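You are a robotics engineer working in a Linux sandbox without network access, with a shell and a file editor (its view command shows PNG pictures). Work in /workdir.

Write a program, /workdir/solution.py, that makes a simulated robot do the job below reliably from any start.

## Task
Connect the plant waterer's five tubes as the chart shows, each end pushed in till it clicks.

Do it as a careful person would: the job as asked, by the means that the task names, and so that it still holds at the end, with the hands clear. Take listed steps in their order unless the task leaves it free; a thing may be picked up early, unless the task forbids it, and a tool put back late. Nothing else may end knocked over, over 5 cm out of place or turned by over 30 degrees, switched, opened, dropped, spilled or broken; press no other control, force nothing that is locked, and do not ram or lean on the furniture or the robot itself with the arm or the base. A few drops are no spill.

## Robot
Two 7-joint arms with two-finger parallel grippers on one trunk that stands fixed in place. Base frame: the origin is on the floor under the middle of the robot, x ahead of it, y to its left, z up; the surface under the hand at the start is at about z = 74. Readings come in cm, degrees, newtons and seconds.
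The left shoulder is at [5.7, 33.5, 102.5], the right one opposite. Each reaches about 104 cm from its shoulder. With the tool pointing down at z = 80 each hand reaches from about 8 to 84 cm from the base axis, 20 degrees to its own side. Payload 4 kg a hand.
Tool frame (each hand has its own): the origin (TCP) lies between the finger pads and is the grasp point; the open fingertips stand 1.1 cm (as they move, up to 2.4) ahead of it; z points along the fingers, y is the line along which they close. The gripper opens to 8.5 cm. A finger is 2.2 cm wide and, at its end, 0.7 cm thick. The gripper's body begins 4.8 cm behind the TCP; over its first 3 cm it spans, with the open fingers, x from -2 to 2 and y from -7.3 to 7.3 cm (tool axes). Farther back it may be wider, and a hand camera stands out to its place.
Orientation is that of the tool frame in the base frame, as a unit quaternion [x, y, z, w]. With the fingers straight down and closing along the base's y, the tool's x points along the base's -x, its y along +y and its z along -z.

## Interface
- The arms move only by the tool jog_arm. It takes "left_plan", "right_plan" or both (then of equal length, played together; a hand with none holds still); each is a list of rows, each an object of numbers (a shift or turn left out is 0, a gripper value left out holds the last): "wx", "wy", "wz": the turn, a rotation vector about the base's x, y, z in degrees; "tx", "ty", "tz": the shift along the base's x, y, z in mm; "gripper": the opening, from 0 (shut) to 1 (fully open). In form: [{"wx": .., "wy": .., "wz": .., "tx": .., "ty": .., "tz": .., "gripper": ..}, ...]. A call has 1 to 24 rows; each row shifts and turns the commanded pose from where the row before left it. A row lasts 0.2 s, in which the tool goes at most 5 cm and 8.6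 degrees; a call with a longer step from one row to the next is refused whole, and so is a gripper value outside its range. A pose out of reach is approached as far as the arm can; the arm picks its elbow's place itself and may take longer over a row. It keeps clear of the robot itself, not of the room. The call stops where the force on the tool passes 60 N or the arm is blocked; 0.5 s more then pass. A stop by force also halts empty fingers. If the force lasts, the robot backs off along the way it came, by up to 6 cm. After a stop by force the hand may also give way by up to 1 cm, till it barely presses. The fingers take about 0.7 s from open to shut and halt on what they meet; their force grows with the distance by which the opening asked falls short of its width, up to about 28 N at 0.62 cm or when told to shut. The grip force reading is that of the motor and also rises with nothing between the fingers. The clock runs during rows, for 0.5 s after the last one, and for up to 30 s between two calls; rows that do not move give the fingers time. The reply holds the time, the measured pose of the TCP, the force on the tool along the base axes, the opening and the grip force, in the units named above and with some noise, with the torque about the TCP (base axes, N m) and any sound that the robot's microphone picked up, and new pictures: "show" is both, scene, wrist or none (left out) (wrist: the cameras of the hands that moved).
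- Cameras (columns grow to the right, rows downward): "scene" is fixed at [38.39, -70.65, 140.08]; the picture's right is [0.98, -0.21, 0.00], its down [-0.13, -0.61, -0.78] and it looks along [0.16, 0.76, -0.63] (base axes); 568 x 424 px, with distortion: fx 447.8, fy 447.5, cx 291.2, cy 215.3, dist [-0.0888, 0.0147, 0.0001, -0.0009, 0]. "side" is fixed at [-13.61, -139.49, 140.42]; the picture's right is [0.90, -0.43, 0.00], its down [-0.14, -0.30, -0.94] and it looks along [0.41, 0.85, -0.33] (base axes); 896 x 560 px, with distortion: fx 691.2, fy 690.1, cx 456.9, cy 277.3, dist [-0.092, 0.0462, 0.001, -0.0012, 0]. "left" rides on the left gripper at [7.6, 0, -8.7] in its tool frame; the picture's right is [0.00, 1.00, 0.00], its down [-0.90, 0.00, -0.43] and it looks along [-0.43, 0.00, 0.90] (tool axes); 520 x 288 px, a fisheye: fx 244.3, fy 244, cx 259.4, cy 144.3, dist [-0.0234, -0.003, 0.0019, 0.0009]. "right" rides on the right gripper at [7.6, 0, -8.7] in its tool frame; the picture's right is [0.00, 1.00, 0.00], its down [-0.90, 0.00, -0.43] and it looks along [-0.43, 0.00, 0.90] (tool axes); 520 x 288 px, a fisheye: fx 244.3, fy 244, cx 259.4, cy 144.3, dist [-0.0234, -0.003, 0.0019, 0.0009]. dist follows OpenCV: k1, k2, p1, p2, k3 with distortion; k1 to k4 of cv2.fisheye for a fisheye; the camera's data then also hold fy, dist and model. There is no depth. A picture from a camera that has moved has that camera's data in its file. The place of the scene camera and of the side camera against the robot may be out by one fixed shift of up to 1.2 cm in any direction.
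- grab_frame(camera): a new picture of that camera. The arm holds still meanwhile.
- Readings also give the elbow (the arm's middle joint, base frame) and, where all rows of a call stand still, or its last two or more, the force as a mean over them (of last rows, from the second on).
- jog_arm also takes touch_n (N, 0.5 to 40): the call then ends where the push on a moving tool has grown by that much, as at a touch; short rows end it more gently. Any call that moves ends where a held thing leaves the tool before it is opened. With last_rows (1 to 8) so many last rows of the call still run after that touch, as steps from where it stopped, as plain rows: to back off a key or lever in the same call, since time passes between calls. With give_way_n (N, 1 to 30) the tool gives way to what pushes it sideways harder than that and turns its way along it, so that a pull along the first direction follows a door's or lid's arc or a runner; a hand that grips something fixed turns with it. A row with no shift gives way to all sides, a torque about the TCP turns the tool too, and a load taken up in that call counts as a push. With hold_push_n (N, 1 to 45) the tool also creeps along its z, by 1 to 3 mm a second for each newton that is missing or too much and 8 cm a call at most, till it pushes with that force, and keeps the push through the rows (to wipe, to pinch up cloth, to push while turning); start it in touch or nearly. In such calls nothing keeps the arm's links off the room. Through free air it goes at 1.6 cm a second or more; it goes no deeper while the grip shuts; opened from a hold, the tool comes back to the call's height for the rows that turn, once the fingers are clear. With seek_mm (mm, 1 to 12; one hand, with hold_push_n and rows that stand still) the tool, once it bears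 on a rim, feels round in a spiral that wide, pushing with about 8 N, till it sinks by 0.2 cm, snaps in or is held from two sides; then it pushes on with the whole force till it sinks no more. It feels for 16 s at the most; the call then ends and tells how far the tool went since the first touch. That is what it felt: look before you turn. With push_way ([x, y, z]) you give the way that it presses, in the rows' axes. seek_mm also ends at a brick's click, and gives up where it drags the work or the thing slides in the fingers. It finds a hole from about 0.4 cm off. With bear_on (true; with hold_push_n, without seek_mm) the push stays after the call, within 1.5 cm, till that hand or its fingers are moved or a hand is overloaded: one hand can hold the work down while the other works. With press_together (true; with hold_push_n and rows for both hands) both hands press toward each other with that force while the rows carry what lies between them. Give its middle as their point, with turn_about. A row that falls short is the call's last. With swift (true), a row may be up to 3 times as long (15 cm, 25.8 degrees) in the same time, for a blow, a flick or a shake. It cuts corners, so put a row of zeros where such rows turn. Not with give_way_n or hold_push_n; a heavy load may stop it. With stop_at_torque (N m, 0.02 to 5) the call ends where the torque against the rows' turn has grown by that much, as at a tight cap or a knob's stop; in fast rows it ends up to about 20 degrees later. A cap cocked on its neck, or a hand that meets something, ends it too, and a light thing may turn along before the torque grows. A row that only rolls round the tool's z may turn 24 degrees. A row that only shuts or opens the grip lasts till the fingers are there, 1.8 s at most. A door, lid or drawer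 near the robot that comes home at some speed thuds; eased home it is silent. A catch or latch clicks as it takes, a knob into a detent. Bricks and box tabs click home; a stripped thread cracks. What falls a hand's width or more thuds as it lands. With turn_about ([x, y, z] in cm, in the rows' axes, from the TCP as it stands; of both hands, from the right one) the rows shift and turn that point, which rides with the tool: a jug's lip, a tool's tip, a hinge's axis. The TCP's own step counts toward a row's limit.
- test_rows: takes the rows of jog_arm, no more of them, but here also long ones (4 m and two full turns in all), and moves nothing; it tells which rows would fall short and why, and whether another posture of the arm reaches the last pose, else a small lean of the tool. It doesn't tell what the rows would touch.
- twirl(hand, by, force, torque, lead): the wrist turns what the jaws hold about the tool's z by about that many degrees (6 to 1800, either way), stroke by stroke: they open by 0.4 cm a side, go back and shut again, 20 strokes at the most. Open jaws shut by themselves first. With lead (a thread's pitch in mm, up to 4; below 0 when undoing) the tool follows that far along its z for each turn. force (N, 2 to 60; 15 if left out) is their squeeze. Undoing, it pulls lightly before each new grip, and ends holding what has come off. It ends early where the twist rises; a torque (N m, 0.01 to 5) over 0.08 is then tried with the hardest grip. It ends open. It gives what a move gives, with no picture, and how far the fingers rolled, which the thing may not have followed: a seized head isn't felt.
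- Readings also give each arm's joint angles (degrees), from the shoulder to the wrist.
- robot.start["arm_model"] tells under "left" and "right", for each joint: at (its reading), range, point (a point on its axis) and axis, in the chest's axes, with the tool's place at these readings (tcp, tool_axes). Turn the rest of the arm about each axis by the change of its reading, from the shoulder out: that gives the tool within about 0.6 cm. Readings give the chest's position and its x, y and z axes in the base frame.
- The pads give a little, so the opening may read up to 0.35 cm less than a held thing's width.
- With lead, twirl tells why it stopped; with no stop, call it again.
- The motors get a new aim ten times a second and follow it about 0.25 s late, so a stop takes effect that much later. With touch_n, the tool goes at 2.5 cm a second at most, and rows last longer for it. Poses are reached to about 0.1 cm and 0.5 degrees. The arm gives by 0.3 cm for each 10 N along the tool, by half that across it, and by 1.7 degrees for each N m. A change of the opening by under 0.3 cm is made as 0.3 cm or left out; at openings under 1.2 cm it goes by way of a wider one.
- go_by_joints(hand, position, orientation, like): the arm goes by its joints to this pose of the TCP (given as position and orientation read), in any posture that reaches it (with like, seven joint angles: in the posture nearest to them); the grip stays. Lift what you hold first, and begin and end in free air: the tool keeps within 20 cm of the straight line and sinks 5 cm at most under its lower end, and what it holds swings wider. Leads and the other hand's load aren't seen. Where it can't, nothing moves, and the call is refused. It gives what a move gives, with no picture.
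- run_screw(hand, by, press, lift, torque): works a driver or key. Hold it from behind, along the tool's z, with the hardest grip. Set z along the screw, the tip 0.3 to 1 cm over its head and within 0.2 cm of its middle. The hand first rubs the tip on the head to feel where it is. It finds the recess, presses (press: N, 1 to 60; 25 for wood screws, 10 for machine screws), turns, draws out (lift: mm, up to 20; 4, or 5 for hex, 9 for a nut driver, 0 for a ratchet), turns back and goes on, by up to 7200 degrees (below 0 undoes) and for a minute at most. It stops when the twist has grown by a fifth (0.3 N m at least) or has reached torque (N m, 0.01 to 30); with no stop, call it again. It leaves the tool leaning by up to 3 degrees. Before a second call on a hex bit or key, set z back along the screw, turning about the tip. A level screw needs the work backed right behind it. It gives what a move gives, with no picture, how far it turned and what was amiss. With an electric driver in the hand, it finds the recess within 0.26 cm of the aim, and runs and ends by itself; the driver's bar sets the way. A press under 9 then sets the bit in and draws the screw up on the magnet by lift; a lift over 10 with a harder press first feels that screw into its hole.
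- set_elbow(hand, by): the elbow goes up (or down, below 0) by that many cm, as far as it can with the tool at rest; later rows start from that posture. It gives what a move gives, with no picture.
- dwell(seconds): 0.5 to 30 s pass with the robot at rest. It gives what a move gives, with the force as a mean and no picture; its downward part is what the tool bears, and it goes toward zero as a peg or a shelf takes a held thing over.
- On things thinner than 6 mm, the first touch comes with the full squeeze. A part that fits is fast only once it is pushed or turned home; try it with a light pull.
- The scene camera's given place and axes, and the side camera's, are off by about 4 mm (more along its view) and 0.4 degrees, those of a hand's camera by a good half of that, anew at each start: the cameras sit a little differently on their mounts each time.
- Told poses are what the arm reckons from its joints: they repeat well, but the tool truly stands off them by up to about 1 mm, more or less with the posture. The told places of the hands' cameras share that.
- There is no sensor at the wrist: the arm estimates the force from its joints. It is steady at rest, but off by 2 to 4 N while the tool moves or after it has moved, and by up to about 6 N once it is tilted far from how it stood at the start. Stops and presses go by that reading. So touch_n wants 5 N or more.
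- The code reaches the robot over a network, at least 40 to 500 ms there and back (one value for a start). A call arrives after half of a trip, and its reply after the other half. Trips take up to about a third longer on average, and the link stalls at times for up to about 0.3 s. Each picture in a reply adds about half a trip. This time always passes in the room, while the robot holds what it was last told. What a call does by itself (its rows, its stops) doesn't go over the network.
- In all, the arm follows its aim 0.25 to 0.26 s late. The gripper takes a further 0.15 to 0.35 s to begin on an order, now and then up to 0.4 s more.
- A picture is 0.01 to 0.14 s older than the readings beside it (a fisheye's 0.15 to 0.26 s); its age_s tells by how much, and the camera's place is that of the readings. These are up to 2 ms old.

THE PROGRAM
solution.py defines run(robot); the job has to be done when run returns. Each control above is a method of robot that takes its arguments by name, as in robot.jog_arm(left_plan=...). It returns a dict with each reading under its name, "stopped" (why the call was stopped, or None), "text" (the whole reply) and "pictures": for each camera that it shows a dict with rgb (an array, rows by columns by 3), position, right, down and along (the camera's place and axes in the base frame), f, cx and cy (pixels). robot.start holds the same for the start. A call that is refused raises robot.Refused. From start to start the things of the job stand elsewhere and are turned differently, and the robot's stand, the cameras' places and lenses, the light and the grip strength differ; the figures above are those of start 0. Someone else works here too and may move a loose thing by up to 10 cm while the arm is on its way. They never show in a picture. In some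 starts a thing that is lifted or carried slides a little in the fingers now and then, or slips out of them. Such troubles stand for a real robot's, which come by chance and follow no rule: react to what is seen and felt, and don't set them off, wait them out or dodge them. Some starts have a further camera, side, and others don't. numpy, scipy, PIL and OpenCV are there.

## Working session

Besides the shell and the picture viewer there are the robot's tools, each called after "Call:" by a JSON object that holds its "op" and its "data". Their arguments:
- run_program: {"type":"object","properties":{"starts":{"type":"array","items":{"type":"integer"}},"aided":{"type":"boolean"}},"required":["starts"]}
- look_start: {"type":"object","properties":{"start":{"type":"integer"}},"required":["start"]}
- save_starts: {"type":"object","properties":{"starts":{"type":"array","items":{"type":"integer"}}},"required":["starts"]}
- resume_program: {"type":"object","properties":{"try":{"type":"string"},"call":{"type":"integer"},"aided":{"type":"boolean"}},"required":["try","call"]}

Start 0 reads:
time_s: 0.0
left_position: [51.81, 33.68, 100.41]
left_orientation: [0.0, 1.0, 0.0, 0.0]
left_contact_force: [0.0, 0.0, 0.0]
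left_ft_torque: [0.0, 0.0, 0.0]
left_width: 8.52
left_finger_force: 0.1
left_joint angles: [-32.2, 30.7, -50.6, 85.0, 24.0, 75.6, 159.6]
left_elbow: [23.4, 44.9, 138.92]
right_position: [50.57, -19.91, 104.04]
right_orientation: [0.0, 1.0, 0.0, 0.0]
right_contact_force: [0.0, 0.0, 0.0]
right_ft_torque: [0.0, 0.0, 0.0]
right_width: 8.52
right_finger_force: 0.1
right_joint angles: [-13.5, 29.5, -49.5, 78.9, 22.3, 81.6, 144.5]
right_elbow: [25.61, -38.5, 139.3]
chest position: [0.01, -0.0, 102.48]
chest axes: [[1.0, 0.0, 0.0], [0.0, 1.0, 0.0], [0.0, 0.0, 1.0]]
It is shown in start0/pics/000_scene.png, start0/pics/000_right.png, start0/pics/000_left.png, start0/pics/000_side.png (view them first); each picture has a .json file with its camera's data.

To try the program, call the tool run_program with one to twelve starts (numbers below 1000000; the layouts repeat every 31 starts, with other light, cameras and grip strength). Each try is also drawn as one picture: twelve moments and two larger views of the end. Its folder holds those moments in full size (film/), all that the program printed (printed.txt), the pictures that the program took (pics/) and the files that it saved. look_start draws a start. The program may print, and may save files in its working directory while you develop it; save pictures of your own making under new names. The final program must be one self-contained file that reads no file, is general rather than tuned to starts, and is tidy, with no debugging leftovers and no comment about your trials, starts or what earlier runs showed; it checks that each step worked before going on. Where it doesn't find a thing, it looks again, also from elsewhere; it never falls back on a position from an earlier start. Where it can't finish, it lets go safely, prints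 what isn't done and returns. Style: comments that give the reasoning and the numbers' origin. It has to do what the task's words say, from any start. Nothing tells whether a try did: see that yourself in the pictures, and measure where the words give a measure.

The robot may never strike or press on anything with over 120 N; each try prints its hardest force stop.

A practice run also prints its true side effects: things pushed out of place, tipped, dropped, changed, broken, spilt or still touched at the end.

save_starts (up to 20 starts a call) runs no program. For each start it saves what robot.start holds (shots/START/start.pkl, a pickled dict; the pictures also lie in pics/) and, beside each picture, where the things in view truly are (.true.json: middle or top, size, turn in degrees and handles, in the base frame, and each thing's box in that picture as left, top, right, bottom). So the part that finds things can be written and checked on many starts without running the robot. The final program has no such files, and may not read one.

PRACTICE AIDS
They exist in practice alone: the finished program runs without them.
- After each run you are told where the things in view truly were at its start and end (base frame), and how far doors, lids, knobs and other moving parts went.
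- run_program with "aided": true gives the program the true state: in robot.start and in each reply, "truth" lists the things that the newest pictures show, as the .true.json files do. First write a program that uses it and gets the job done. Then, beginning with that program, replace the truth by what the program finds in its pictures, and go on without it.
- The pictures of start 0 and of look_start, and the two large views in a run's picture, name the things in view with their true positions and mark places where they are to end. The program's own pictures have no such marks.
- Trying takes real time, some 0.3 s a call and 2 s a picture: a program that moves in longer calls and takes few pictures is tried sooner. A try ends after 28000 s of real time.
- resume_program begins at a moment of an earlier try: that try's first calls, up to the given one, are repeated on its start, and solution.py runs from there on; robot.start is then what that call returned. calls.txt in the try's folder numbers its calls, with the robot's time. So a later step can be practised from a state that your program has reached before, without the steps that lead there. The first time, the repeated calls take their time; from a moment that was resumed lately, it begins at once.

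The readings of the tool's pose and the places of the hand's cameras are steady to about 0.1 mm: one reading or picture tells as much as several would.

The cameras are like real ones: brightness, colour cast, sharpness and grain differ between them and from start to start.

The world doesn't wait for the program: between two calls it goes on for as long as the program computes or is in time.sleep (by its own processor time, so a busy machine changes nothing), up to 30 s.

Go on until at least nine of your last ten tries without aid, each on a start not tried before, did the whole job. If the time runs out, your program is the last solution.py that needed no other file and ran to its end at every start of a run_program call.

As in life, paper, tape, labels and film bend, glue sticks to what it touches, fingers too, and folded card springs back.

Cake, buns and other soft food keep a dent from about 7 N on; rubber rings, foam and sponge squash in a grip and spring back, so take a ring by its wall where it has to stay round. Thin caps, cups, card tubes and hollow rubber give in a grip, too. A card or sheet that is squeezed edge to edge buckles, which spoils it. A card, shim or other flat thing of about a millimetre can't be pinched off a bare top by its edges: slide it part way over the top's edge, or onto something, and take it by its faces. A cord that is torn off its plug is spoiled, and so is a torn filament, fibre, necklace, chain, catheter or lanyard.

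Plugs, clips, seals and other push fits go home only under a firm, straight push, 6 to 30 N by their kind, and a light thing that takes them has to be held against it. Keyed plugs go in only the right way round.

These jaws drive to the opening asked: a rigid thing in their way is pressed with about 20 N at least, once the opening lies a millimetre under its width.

```bash
cd /workdir; ls -laR . | head -50; cat start0/pics/*.json; nproc; free -g; python3 -c "import cv2, scipy, numpy; print(cv2.__version__, scipy.__version__, numpy.__version__)"; python3 --version
```

```text
.:
total 16
drwxr-xr-x  4 agent agent 4096 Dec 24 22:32 .
drwxr-xr-x 22 root  root  4096 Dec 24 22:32 ..
drwxr-xr-x  2 agent agent 4096 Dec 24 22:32 pics
drwxr-xr-x  3 agent agent 4096 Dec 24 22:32 start0

./pics:
total 8
drwxr-xr-x 2 agent agent 4096 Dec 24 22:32 .
drwxr-xr-x 4 agent agent 4096 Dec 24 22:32 ..

./start0:
total 12
drwxr-xr-x 3 agent agent 4096 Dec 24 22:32 .
drwxr-xr-x 4 agent agent 4096 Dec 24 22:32 ..
drwxr-xr-x 2 agent agent 4096 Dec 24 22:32 pics

./start0/pics:
total 1540
drwxr-xr-x 2 agent agent   4096 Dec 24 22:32 .
drwxr-xr-x 3 agent agent   4096 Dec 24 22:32 ..
-rw-r--r-- 1 agent agent    267 Jan  1  1970 000_left.json
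-rw-r--r-- 1 agent agent 247763 Jan  1  1970 000_left.png
-rw-r--r-- 1 agent agent    271 Jan  1  1970 000_right.json
-rw-r--r-- 1 agent agent 249693 Jan  1  1970 000_right.png
-rw-r--r-- 1 agent agent    275 Jan  1  1970 000_scene.json
-rw-r--r-- 1 agent agent 346337 Jan  1  1970 000_scene.png
-rw-r--r-- 1 agent agent    275 Jan  1  1970 000_side.json
-rw-r--r-- 1 agent agent 701832 Jan  1  1970 000_side.png
{"position": [44.25, 33.7, 109.13], "right": [0.0002, 1.0, -0.0016], "down": [0.9024, 0.0006, 0.431], "along": [0.431, -0.0015, -0.9024], "f": 244.3, "cx": 259.4, "cy": 144.3, "fy": 244.0, "dist": [-0.0234, -0.003, 0.0019, 0.0009], "model": "fisheye", "age_s": 0.182}{"position": [42.94, -19.88, 112.76], "right": [0.0006, 1.0, -0.0017], "down": [0.9025, 0.0002, 0.4306], "along": [0.4306, -0.0018, -0.9025], "f": 244.3, "cx": 259.4, "cy": 144.3, "fy": 244.0, "dist": [-0.0234, -0.003, 0.0019, 0.0009], "model": "fisheye", "age_s": 0.218}{"position": [38.39, -70.65, 140.08], "right": [0.978, -0.2088, 0.0], "down": [-0.1311, -0.6141, -0.7783], "along": [0.1625, 0.7611, -0.6279], "f": 447.8, "cx": 291.2, "cy": 215.3, "fy": 447.5, "dist": [-0.0888, 0.0147, 0.0001, -0.0009, 0], "model": "radial", "age_s": 0.091}{"position": [-13.61, -139.49, 140.42], "right": [0.9021, -0.4316, 0.0], "down": [-0.1431, -0.2991, -0.9434], "along": [0.4072, 0.851, -0.3316], "f": 691.2, "cx": 456.9, "cy": 277.3, "fy": 690.1, "dist": [-0.092, 0.0462, 0.001, -0.0012, 0], "model": "radial", "age_s": 0.109}2
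               total        used        free      shared  buff/cache   available
Mem:               3           0           3           0           0           3
Swap:              0           0           0
4.12.0 1.16.1 2.3.5
Python 3.13.15
```

View /workdir/start0/pics/000_scene.png

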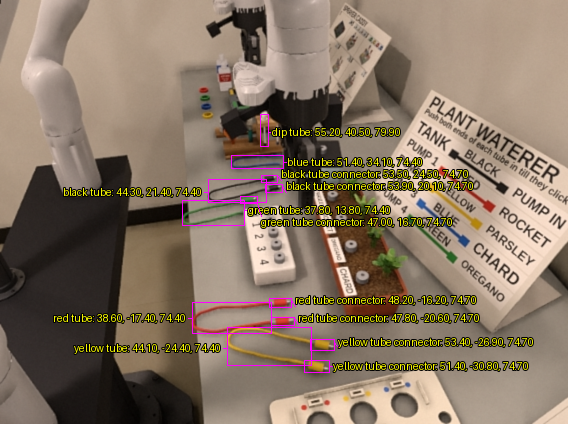

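View /workdir/start0/pics/000_right.png

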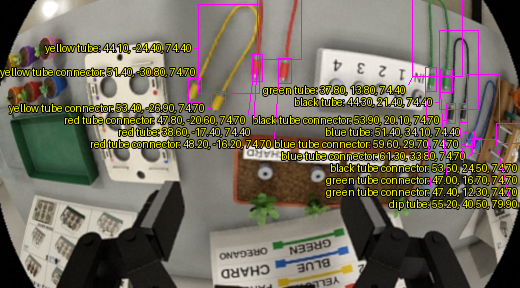

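View /workdir/start0/pics/000_left.png

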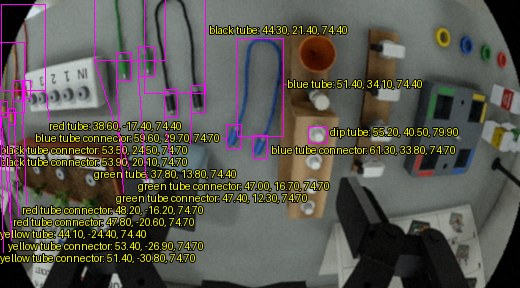

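View /workdir/start0/pics/000_side.png

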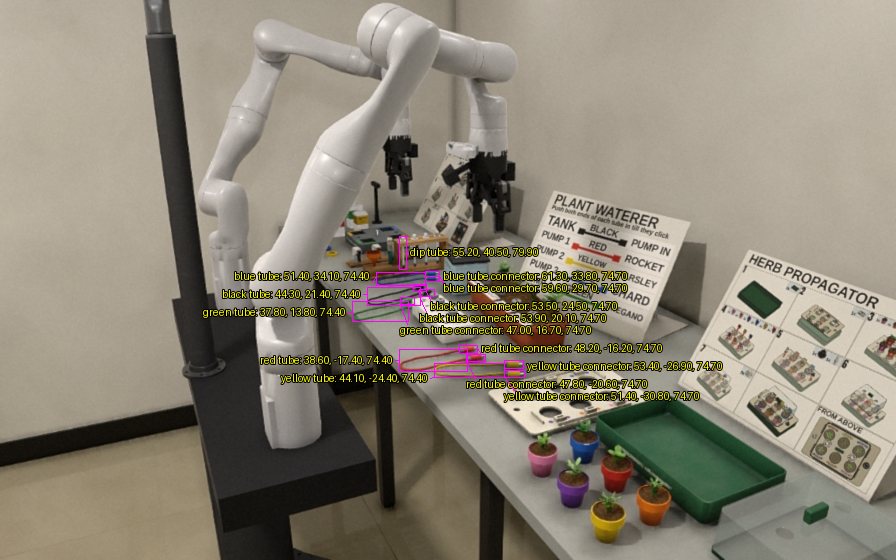

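Call:
{"op": "save_starts", "data": {"starts": [0,1,2,3,4,5,6,7,8,9,10,11,12,13,14,15,16,17,18,19]}}

```text
shots/0: start.pkl, pics/000_scene.true.json, pics/000_right.true.json, pics/000_left.true.json, pics/000_side.true.json
shots/1: start.pkl, pics/000_scene.true.json, pics/000_right.true.json, pics/000_left.true.json, pics/000_side.true.json
shots/2: start.pkl, pics/000_scene.true.json, pics/000_right.true.json, pics/000_left.true.json, pics/000_side.true.json
shots/3: start.pkl, pics/000_scene.true.json, pics/000_right.true.json, pics/000_left.true.json, pics/000_side.true.json
shots/4: start.pkl, pics/000_scene.true.json, pics/000_right.true.json, pics/000_left.true.json, pics/000_side.true.json
shots/5: start.pkl, pics/000_scene.true.json, pics/000_right.true.json, pics/000_left.true.json, pics/000_side.true.json
shots/6: start.pkl, pics/000_scene.true.json, pics/000_right.true.json, pics/000_left.true.json, pics/000_side.true.json
shots/7: start.pkl, pics/000_scene.true.json, pics/000_right.true.json, pics/000_left.true.json, pics/000_side.true.json
shots/8: start.pkl, pics/000_scene.true.json, pics/000_right.true.json, pics/000_left.true.json, pics/000_side.true.json
shots/9: start.pkl, pics/000_scene.true.json, pics/000_right.true.json, pics/000_left.true.json, pics/000_side.true.json
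shots/10: start.pkl, pics/000_scene.true.json, pics/000_right.true.json, pics/000_left.true.json, pics/000_side.true.json
shots/11: start.pkl, pics/000_scene.true.json, pics/000_right.true.json, pics/000_left.true.json, pics/000_side.true.json
shots/12: start.pkl, pics/000_scene.true.json, pics/000_right.true.json, pics/000_left.true.json, pics/000_side.true.json
shots/13: start.pkl, pics/000_scene.true.json, pics/000_right.true.json, pics/000_left.true.json, pics/000_side.true.json
shots/14: start.pkl, pics/000_scene.true.json, pics/000_right.true.json, pics/000_left.true.json, pics/000_side.true.json
shots/15: start.pkl, pics/000_scene.true.json, pics/000_right.true.json, pics/000_left.true.json, pics/000_side.true.json
shots/16: start.pkl, pics/000_scene.true.json, pics/000_right.true.json, pics/000_left.true.json, pics/000_side.true.json
shots/17: start.pkl, pics/000_scene.true.json, pics/000_right.true.json, pics/000_left.true.json, pics/000_side.true.json
shots/18: start.pkl, pics/000_scene.true.json, pics/000_right.true.json, pics/000_left.true.json, pics/000_side.true.json
shots/19: start.pkl, pics/000_scene.true.json, pics/000_right.true.json, pics/000_left.true.json, pics/000_side.true.json
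```

Call:
{"op": "save_starts", "data": {"starts": [20,21,22,23,24,25,26,27,28,29,30,31,32,33]}}

```text
shots/20: start.pkl, pics/000_scene.true.json, pics/000_right.true.json, pics/000_left.true.json, pics/000_side.true.json
shots/21: start.pkl, pics/000_scene.true.json, pics/000_right.true.json, pics/000_left.true.json, pics/000_side.true.json
shots/22: start.pkl, pics/000_scene.true.json, pics/000_right.true.json, pics/000_left.true.json, pics/000_side.true.json
shots/23: start.pkl, pics/000_scene.true.json, pics/000_right.true.json, pics/000_left.true.json, pics/000_side.true.json
shots/24: start.pkl, pics/000_scene.true.json, pics/000_right.true.json, pics/000_left.true.json, pics/000_side.true.json
shots/25: start.pkl, pics/000_scene.true.json, pics/000_right.true.json, pics/000_left.true.json, pics/000_side.true.json
shots/26: start.pkl, pics/000_scene.true.json, pics/000_right.true.json, pics/000_left.true.json, pics/000_side.true.json
shots/27: start.pkl, pics/000_scene.true.json, pics/000_right.true.json, pics/000_left.true.json, pics/000_side.true.json
shots/28: start.pkl, pics/000_scene.true.json, pics/000_right.true.json, pics/000_left.true.json, pics/000_side.true.json
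shots/29: start.pkl, pics/000_scene.true.json, pics/000_right.true.json, pics/000_left.true.json, pics/000_side.true.json
shots/30: start.pkl, pics/000_scene.true.json, pics/000_right.true.json, pics/000_left.true.json, pics/000_side.true.json
shots/31: start.pkl, pics/000_scene.true.json, pics/000_right.true.json, pics/000_left.true.json, pics/000_side.true.json
shots/32: start.pkl, pics/000_scene.true.json, pics/000_right.true.json, pics/000_left.true.json, pics/000_side.true.json
shots/33: start.pkl, pics/000_scene.true.json, pics/000_right.true.json, pics/000_left.true.json, pics/000_side.true.json
```

```bash
cd /workdir; ls -R shots/0; cat shots/0/pics/000_scene.true.json | head -150; python3 -c "
import pickle
d=pickle.load(open('shots/0/start.pkl','rb'))
for k,v in d.items():
    if k=='pictures':
        for c,p in v.items(): print(c,{a:(b if a!='rgb' else b.shape) for a,b in p.items()})
    else: print(k,repr(v))
"
```

```text
shots/0:
pics
start.pkl

shots/0/pics:
000_left.json
000_left.png
000_left.true.json
000_right.json
000_right.png
000_right.true.json
000_scene.json
000_scene.png
000_scene.true.json
000_side.json
000_side.png
000_side.true.json
{"time_s": 0.0, "things": [{"name": "blue tube", "centre": [51.4, 34.1, 74.4], "corners": [[45.3, 32.8, 74.3], [57.7, 30.5, 74.7], [59.4, 34.6, 74.7], [45.7, 36.0, 74.3]], "top_z": 74.7, "box": [231, 155, 283, 168]}, {"name": "blue tube connector", "centre": [61.3, 33.8, 74.7], "size": [1.4, 1.4, 4.2], "yaw": -113.0, "tilt": 90, "foot_top_z": [74.0, 75.4]}, {"name": "blue tube connector", "centre": [59.6, 29.7, 74.7], "size": [1.4, 1.4, 4.2], "yaw": -113.0, "tilt": 90, "foot_top_z": [74.0, 75.4]}, {"name": "black tube", "centre": [44.3, 21.4, 74.4], "corners": [[38.2, 22.2, 74.2], [38.6, 18.9, 74.2], [51.9, 19.9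, 74.7], [51.5, 24.3, 74.7]], "top_z": 74.7, "box": [208, 179, 266, 202]}, {"name": "black tube connector", "centre": [53.5, 24.5, 74.7], "size": [1.4, 1.4, 4.2], "yaw": -85.0, "tilt": 90, "foot_top_z": [74.0, 75.4], "box": [261, 175, 277, 182]}, {"name": "black tube connector", "centre": [53.9, 20.1, 74.7], "size": [1.4, 1.4, 4.2], "yaw": -85.0, "tilt": 90, "foot_top_z": [74.0, 75.4], "box": [265, 184, 282, 192]}, {"name": "green tube", "centre": [37.8, 13.8, 74.4], "corners": [[31.7, 14.7, 74.2], [32.1, 11.3, 74.2], [45.4, 12.2, 74.7], [45.1, 16.6, 74.7]], "top_z": 74.7, "box": [182, 200, 244, 225]}, {"name": "green tube connector", "centre": [47.0, 16.7, 74.7], "size": [1.4, 1.4, 4.2], "yaw": -86.0, "tilt": 90, "foot_top_z": [74.0, 75.4], "box": [240, 196, 257, 203]}, {"name": "green tube connector", "centre": [47.4, 12.3, 74.7], "size": [1.4, 1.4, 4.2], "yaw": -86.0, "tilt": 90, "foot_top_z": [74.0, 75.4]}, {"name": "red tube", "centre": [38.6, -17.4, 74.4], "corners": [[32.3, -18.2, 74.2], [45.8, -20.4, 74.7], [46.3, -16.0, 74.7], [32.9, -15.5, 74.2]], "top_z": 74.7, "box": [192, 302, 271, 333]}, {"name": "red tube connector", "centre": [48.2, -16.2, 74.7], "size": [1.4, 1.4, 4.2], "yaw": -96.0, "tilt": 90, "foot_top_z": [74.0, 75.4], "box": [269, 298, 291, 307]}, {"name": "red tube connector", "centre": [47.8, -20.6, 74.7], "size": [1.4, 1.4, 4.2], "yaw": -96.0, "tilt": 90, "foot_top_z": [74.0, 75.4], "box": [271, 317, 294, 325]}, {"name": "yellow tube", "centre": [44.1, -24.4, 74.4], "corners": [[37.7, -22.8, 74.2], [49.6, -29.8, 74.7], [51.7, -26.0, 74.7], [38.9, -20.6, 74.3]], "top_z": 74.7, "box": [227, 327, 311, 365]}, {"name": "yellow tube connector", "centre": [53.4, -26.9, 74.7], "size": [1.4, 1.4, 4.2], "yaw": -118.0, "tilt": 90, "foot_top_z": [74.0, 75.4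], "box": [310, 339, 334, 350]}, {"name": "yellow tube connector", "centre": [51.4, -30.8, 74.7], "size": [1.4, 1.4, 4.2], "yaw": -118.0, "tilt": 90, "foot_top_z": [74.0, 75.4], "box": [304, 360, 329, 372]}, {"name": "dip tube", "centre": [55.2, 40.5, 79.9], "size": [2.0, 2.0, 9.8], "yaw": 90.0, "tilt": 0, "foot_top_z": [75.0, 84.8], "box": [260, 114, 268, 146]}]}stopped None
text 'time_s: 0.0\nleft_position: [51.81, 33.68, 100.41]\nleft_orientation: [0.0, 1.0, 0.0, 0.0]\nleft_contact_force: [0.0, 0.0, 0.0]\nleft_ft_torque: [0.0, 0.0, 0.0]\nleft_width: 8.52\nleft_finger_force: 0.1\nleft_joint angles: [-32.2, 30.7, -50.6, 85.0, 24.0, 75.6, 159.6]\nleft_elbow: [23.4, 44.9, 138.92]\nright_position: [50.57, -19.91, 104.04]\nright_orientation: [0.0, 1.0, 0.0, 0.0]\nright_contact_force: [0.0, 0.0, 0.0]\nright_ft_torque: [0.0, 0.0, 0.0]\nright_width: 8.52\nright_finger_force: 0.1\nright_joint angles: [-13.5, 29.5, -49.5, 78.9, 22.3, 81.6, 144.5]\nright_elbow: [25.61, -38.5, 139.3]\nchest position: [0.01, -0.0, 102.48]\nchest axes: [[1.0, 0.0, 0.0], [0.0, 1.0, 0.0], [0.0, 0.0, 1.0]]'
time_s 0.0
left_position [51.81, 33.68, 100.41]
left_orientation [0.0, 1.0, 0.0, 0.0]
left_contact_force [0.0, 0.0, 0.0]
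left_ft_torque [0.0, 0.0, 0.0]
left_width 8.52
left_finger_force 0.1
left_joint angles [-32.2, 30.7, -50.6, 85.0, 24.0, 75.6, 159.6]
left_elbow [23.4, 44.9, 138.92]
right_position [50.57, -19.91, 104.04]
right_orientation [0.0, 1.0, 0.0, 0.0]
right_contact_force [0.0, 0.0, 0.0]
right_ft_torque [0.0, 0.0, 0.0]
right_width 8.52
right_finger_force 0.1
right_joint angles [-13.5, 29.5, -49.5, 78.9, 22.3, 81.6, 144.5]
right_elbow [25.61, -38.5, 139.3]
chest position [0.01, -0.0, 102.48]
chest axes [[1.0, 0.0, 0.0], [0.0, 1.0, 0.0], [0.0, 0.0, 1.0]]
scene {'position': array([ 38.39, -70.65, 140.08]), 'right': array([ 0.978 , -0.2088,  0.    ]), 'down': array([-0.1311, -0.6141, -0.7783]), 'along': array([ 0.1625,  0.7611, -0.6279]), 'f': 447.8, 'cx': 291.2, 'cy': 215.3, 'fy': 447.5, 'dist': array([-0.0888,  0.0147,  0.0001, -0.0009,  0.    ]), 'model': 'radial', 'age_s': 0.091, 'rgb': (424, 568, 3)}
right {'position': array([ 42.94, -19.88, 112.76]), 'right': array([ 6.0e-04,  1.0e+00, -1.7e-03]), 'down': array([9.025e-01, 2.000e-04, 4.306e-01]), 'along': array([ 0.4306, -0.0018, -0.9025]), 'f': 244.3, 'cx': 259.4, 'cy': 144.3, 'fy': 244.0, 'dist': array([-0.0234, -0.003 ,  0.0019,  0.0009]), 'model': 'fisheye', 'age_s': 0.218, 'rgb': (288, 520, 3)}
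left {'position': array([ 44.25,  33.7 , 109.13]), 'right': array([ 2.0e-04,  1.0e+00, -1.6e-03]), 'down': array([9.024e-01, 6.000e-04, 4.310e-01]), 'along': array([ 0.431 , -0.0015, -0.9024]), 'f': 244.3, 'cx': 259.4, 'cy': 144.3, 'fy': 244.0, 'dist': array([-0.0234, -0.003 ,  0.0019,  0.0009]), 'model': 'fisheye', 'age_s': 0.182, 'rgb': (288, 520, 3)}
side {'position': array([ -13.61, -139.49,  140.42]), 'right': array([ 0.9021, -0.4316,  0.    ]), 'down': array([-0.1431, -0.2991, -0.9434]), 'along': array([ 0.4072,  0.851 , -0.3316]), 'f': 691.2, 'cx': 456.9, 'cy': 277.3, 'fy': 690.1, 'dist': array([-0.092 ,  0.0462,  0.001 , -0.0012,  0.    ]), 'model': 'radial', 'age_s': 0.109, 'rgb': (560, 896, 3)}
arm_model {'left': {'at': [-32.23, 30.72, -50.58, 85.03, 24.04, 75.58, 159.61], 'range': [[-175.0, 175.0], [-126.0, 126.0], [-175.0, 175.0], [2.0, 145.0], [-175.0, 175.0], [-117.0, 117.0], [-175.0, 175.0]], 'point': [[6.0, 33.0, -12.84], [5.71, 33.45, 0.0], [14.46, 39.73, 18.09], [23.41, 44.89, 36.42], [42.19, 37.29, 31.49], [51.81, 33.7, 28.86], [51.81, 33.68, 12.11]], 'axis': [[0.0, 0.0, -1.0], [-0.5333, 0.8459, 0.0], [0.4321, 0.2724, 0.8597], [0.2231, 0.8914, -0.3946], [0.9079, -0.3374, -0.2487], [0.3483, 0.9374, 0.0], [0.0004, -0.0002, -1.0]], 'slides': [False, False, False, False, False, False, False], 'tcp': [51.81, 33.68, -2.09], 'tool_axes': [[-1.0, -0.0001, -0.0004], [-0.0001, 1.0, -0.0002], [0.0004, -0.0002, -1.0]]}, 'right': {'at': [-13.49, 29.51, -49.5, 78.89, 22.27, 81.61, 144.52], 'range': [[-175.0, 175.0], [-126.0, 126.0], [-175.0, 175.0], [2.0, 145.0], [-175.0, 175.0], [-117.0, 117.0], [-175.0, 175.0]], 'point': [[6.0, -33.0, -12.84], [5.87, -33.52, 0.0], [15.8, -36.56, 18.31], [25.57, -38.48, 36.86], [42.05, -26.01, 34.05], [50.57, -19.91, 32.5], [50.56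, -19.91, 15.76]], 'axis': [[0.0, 0.0, 1.0], [0.2333, 0.9724, 0.0], [-0.479, 0.1149, -0.8703], [-0.492, 0.7859, 0.3746], [-0.8057, -0.5741, 0.1461], [-0.5804, 0.8144, -0.0004], [0.0, 0.0004, 1.0]], 'slides': [False, False, False, False, False, False, False], 'tcp': [50.56, -19.91, 1.55], 'tool_axes': [[-1.0, 0.0, 0.0], [0.0, 1.0, -0.0004], [0.0, -0.0004, -1.0]]}}
```

```bash
cd /workdir; mkdir -p tmp; cat > montage.py <<'E'
import sys, cv2, numpy as np
def mont(ims, cols, out, labels=None, scale=1):
    h=max(i.shape[0] for i in ims); w=max(i.shape[1] for i in ims)
    rows=(len(ims)+cols-1)//cols
    M=np.zeros((rows*h,cols*w,3),np.uint8)
    for k,i in enumerate(ims):
        i=i.copy()
        if i.ndim==2: i=cv2.cvtColor(i,cv2.COLOR_GRAY2BGR)
        if labels: cv2.putText(i,str(labels[k]),(3,14),0,0.5,(0,255,255),1)
        M[k//cols*h:k//cols*h+i.shape[0],k%cols*w:k%cols*w+i.shape[1]]=i
    if scale!=1: M=cv2.resize(M,None,fx=scale,fy=scale,interpolation=cv2.INTER_CUBIC if scale>1 else cv2.INTER_AREA)
    cv2.imwrite(out,M)
if __name__=='__main__':
    out=sys.argv[1]; cols=int(sys.argv[2]); sc=float(sys.argv[3])
    mont([cv2.imread(f) for f in sys.argv[4:]],cols,out,[f[-28:] for f in sys.argv[4:]],sc)
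E
python3 montage.py tmp/a.png 3 1 shots/{0,1,2,3,4,5,6,7,8}/pics/000_scene.png
python3 montage.py tmp/b.png 3 1 shots/{9,10,11,12,13,14,15,16,17}/pics/000_scene.png
python3 montage.py tmp/c.png 3 1 shots/{18,19,20,21,22,23,24,25,26}/pics/000_scene.png
python3 montage.py tmp/d.png 3 1 shots/{27,28,29,30,31,32,33}/pics/000_scene.png; ls shots/*/pics/*side.png | wc -l
```

```text
34
```

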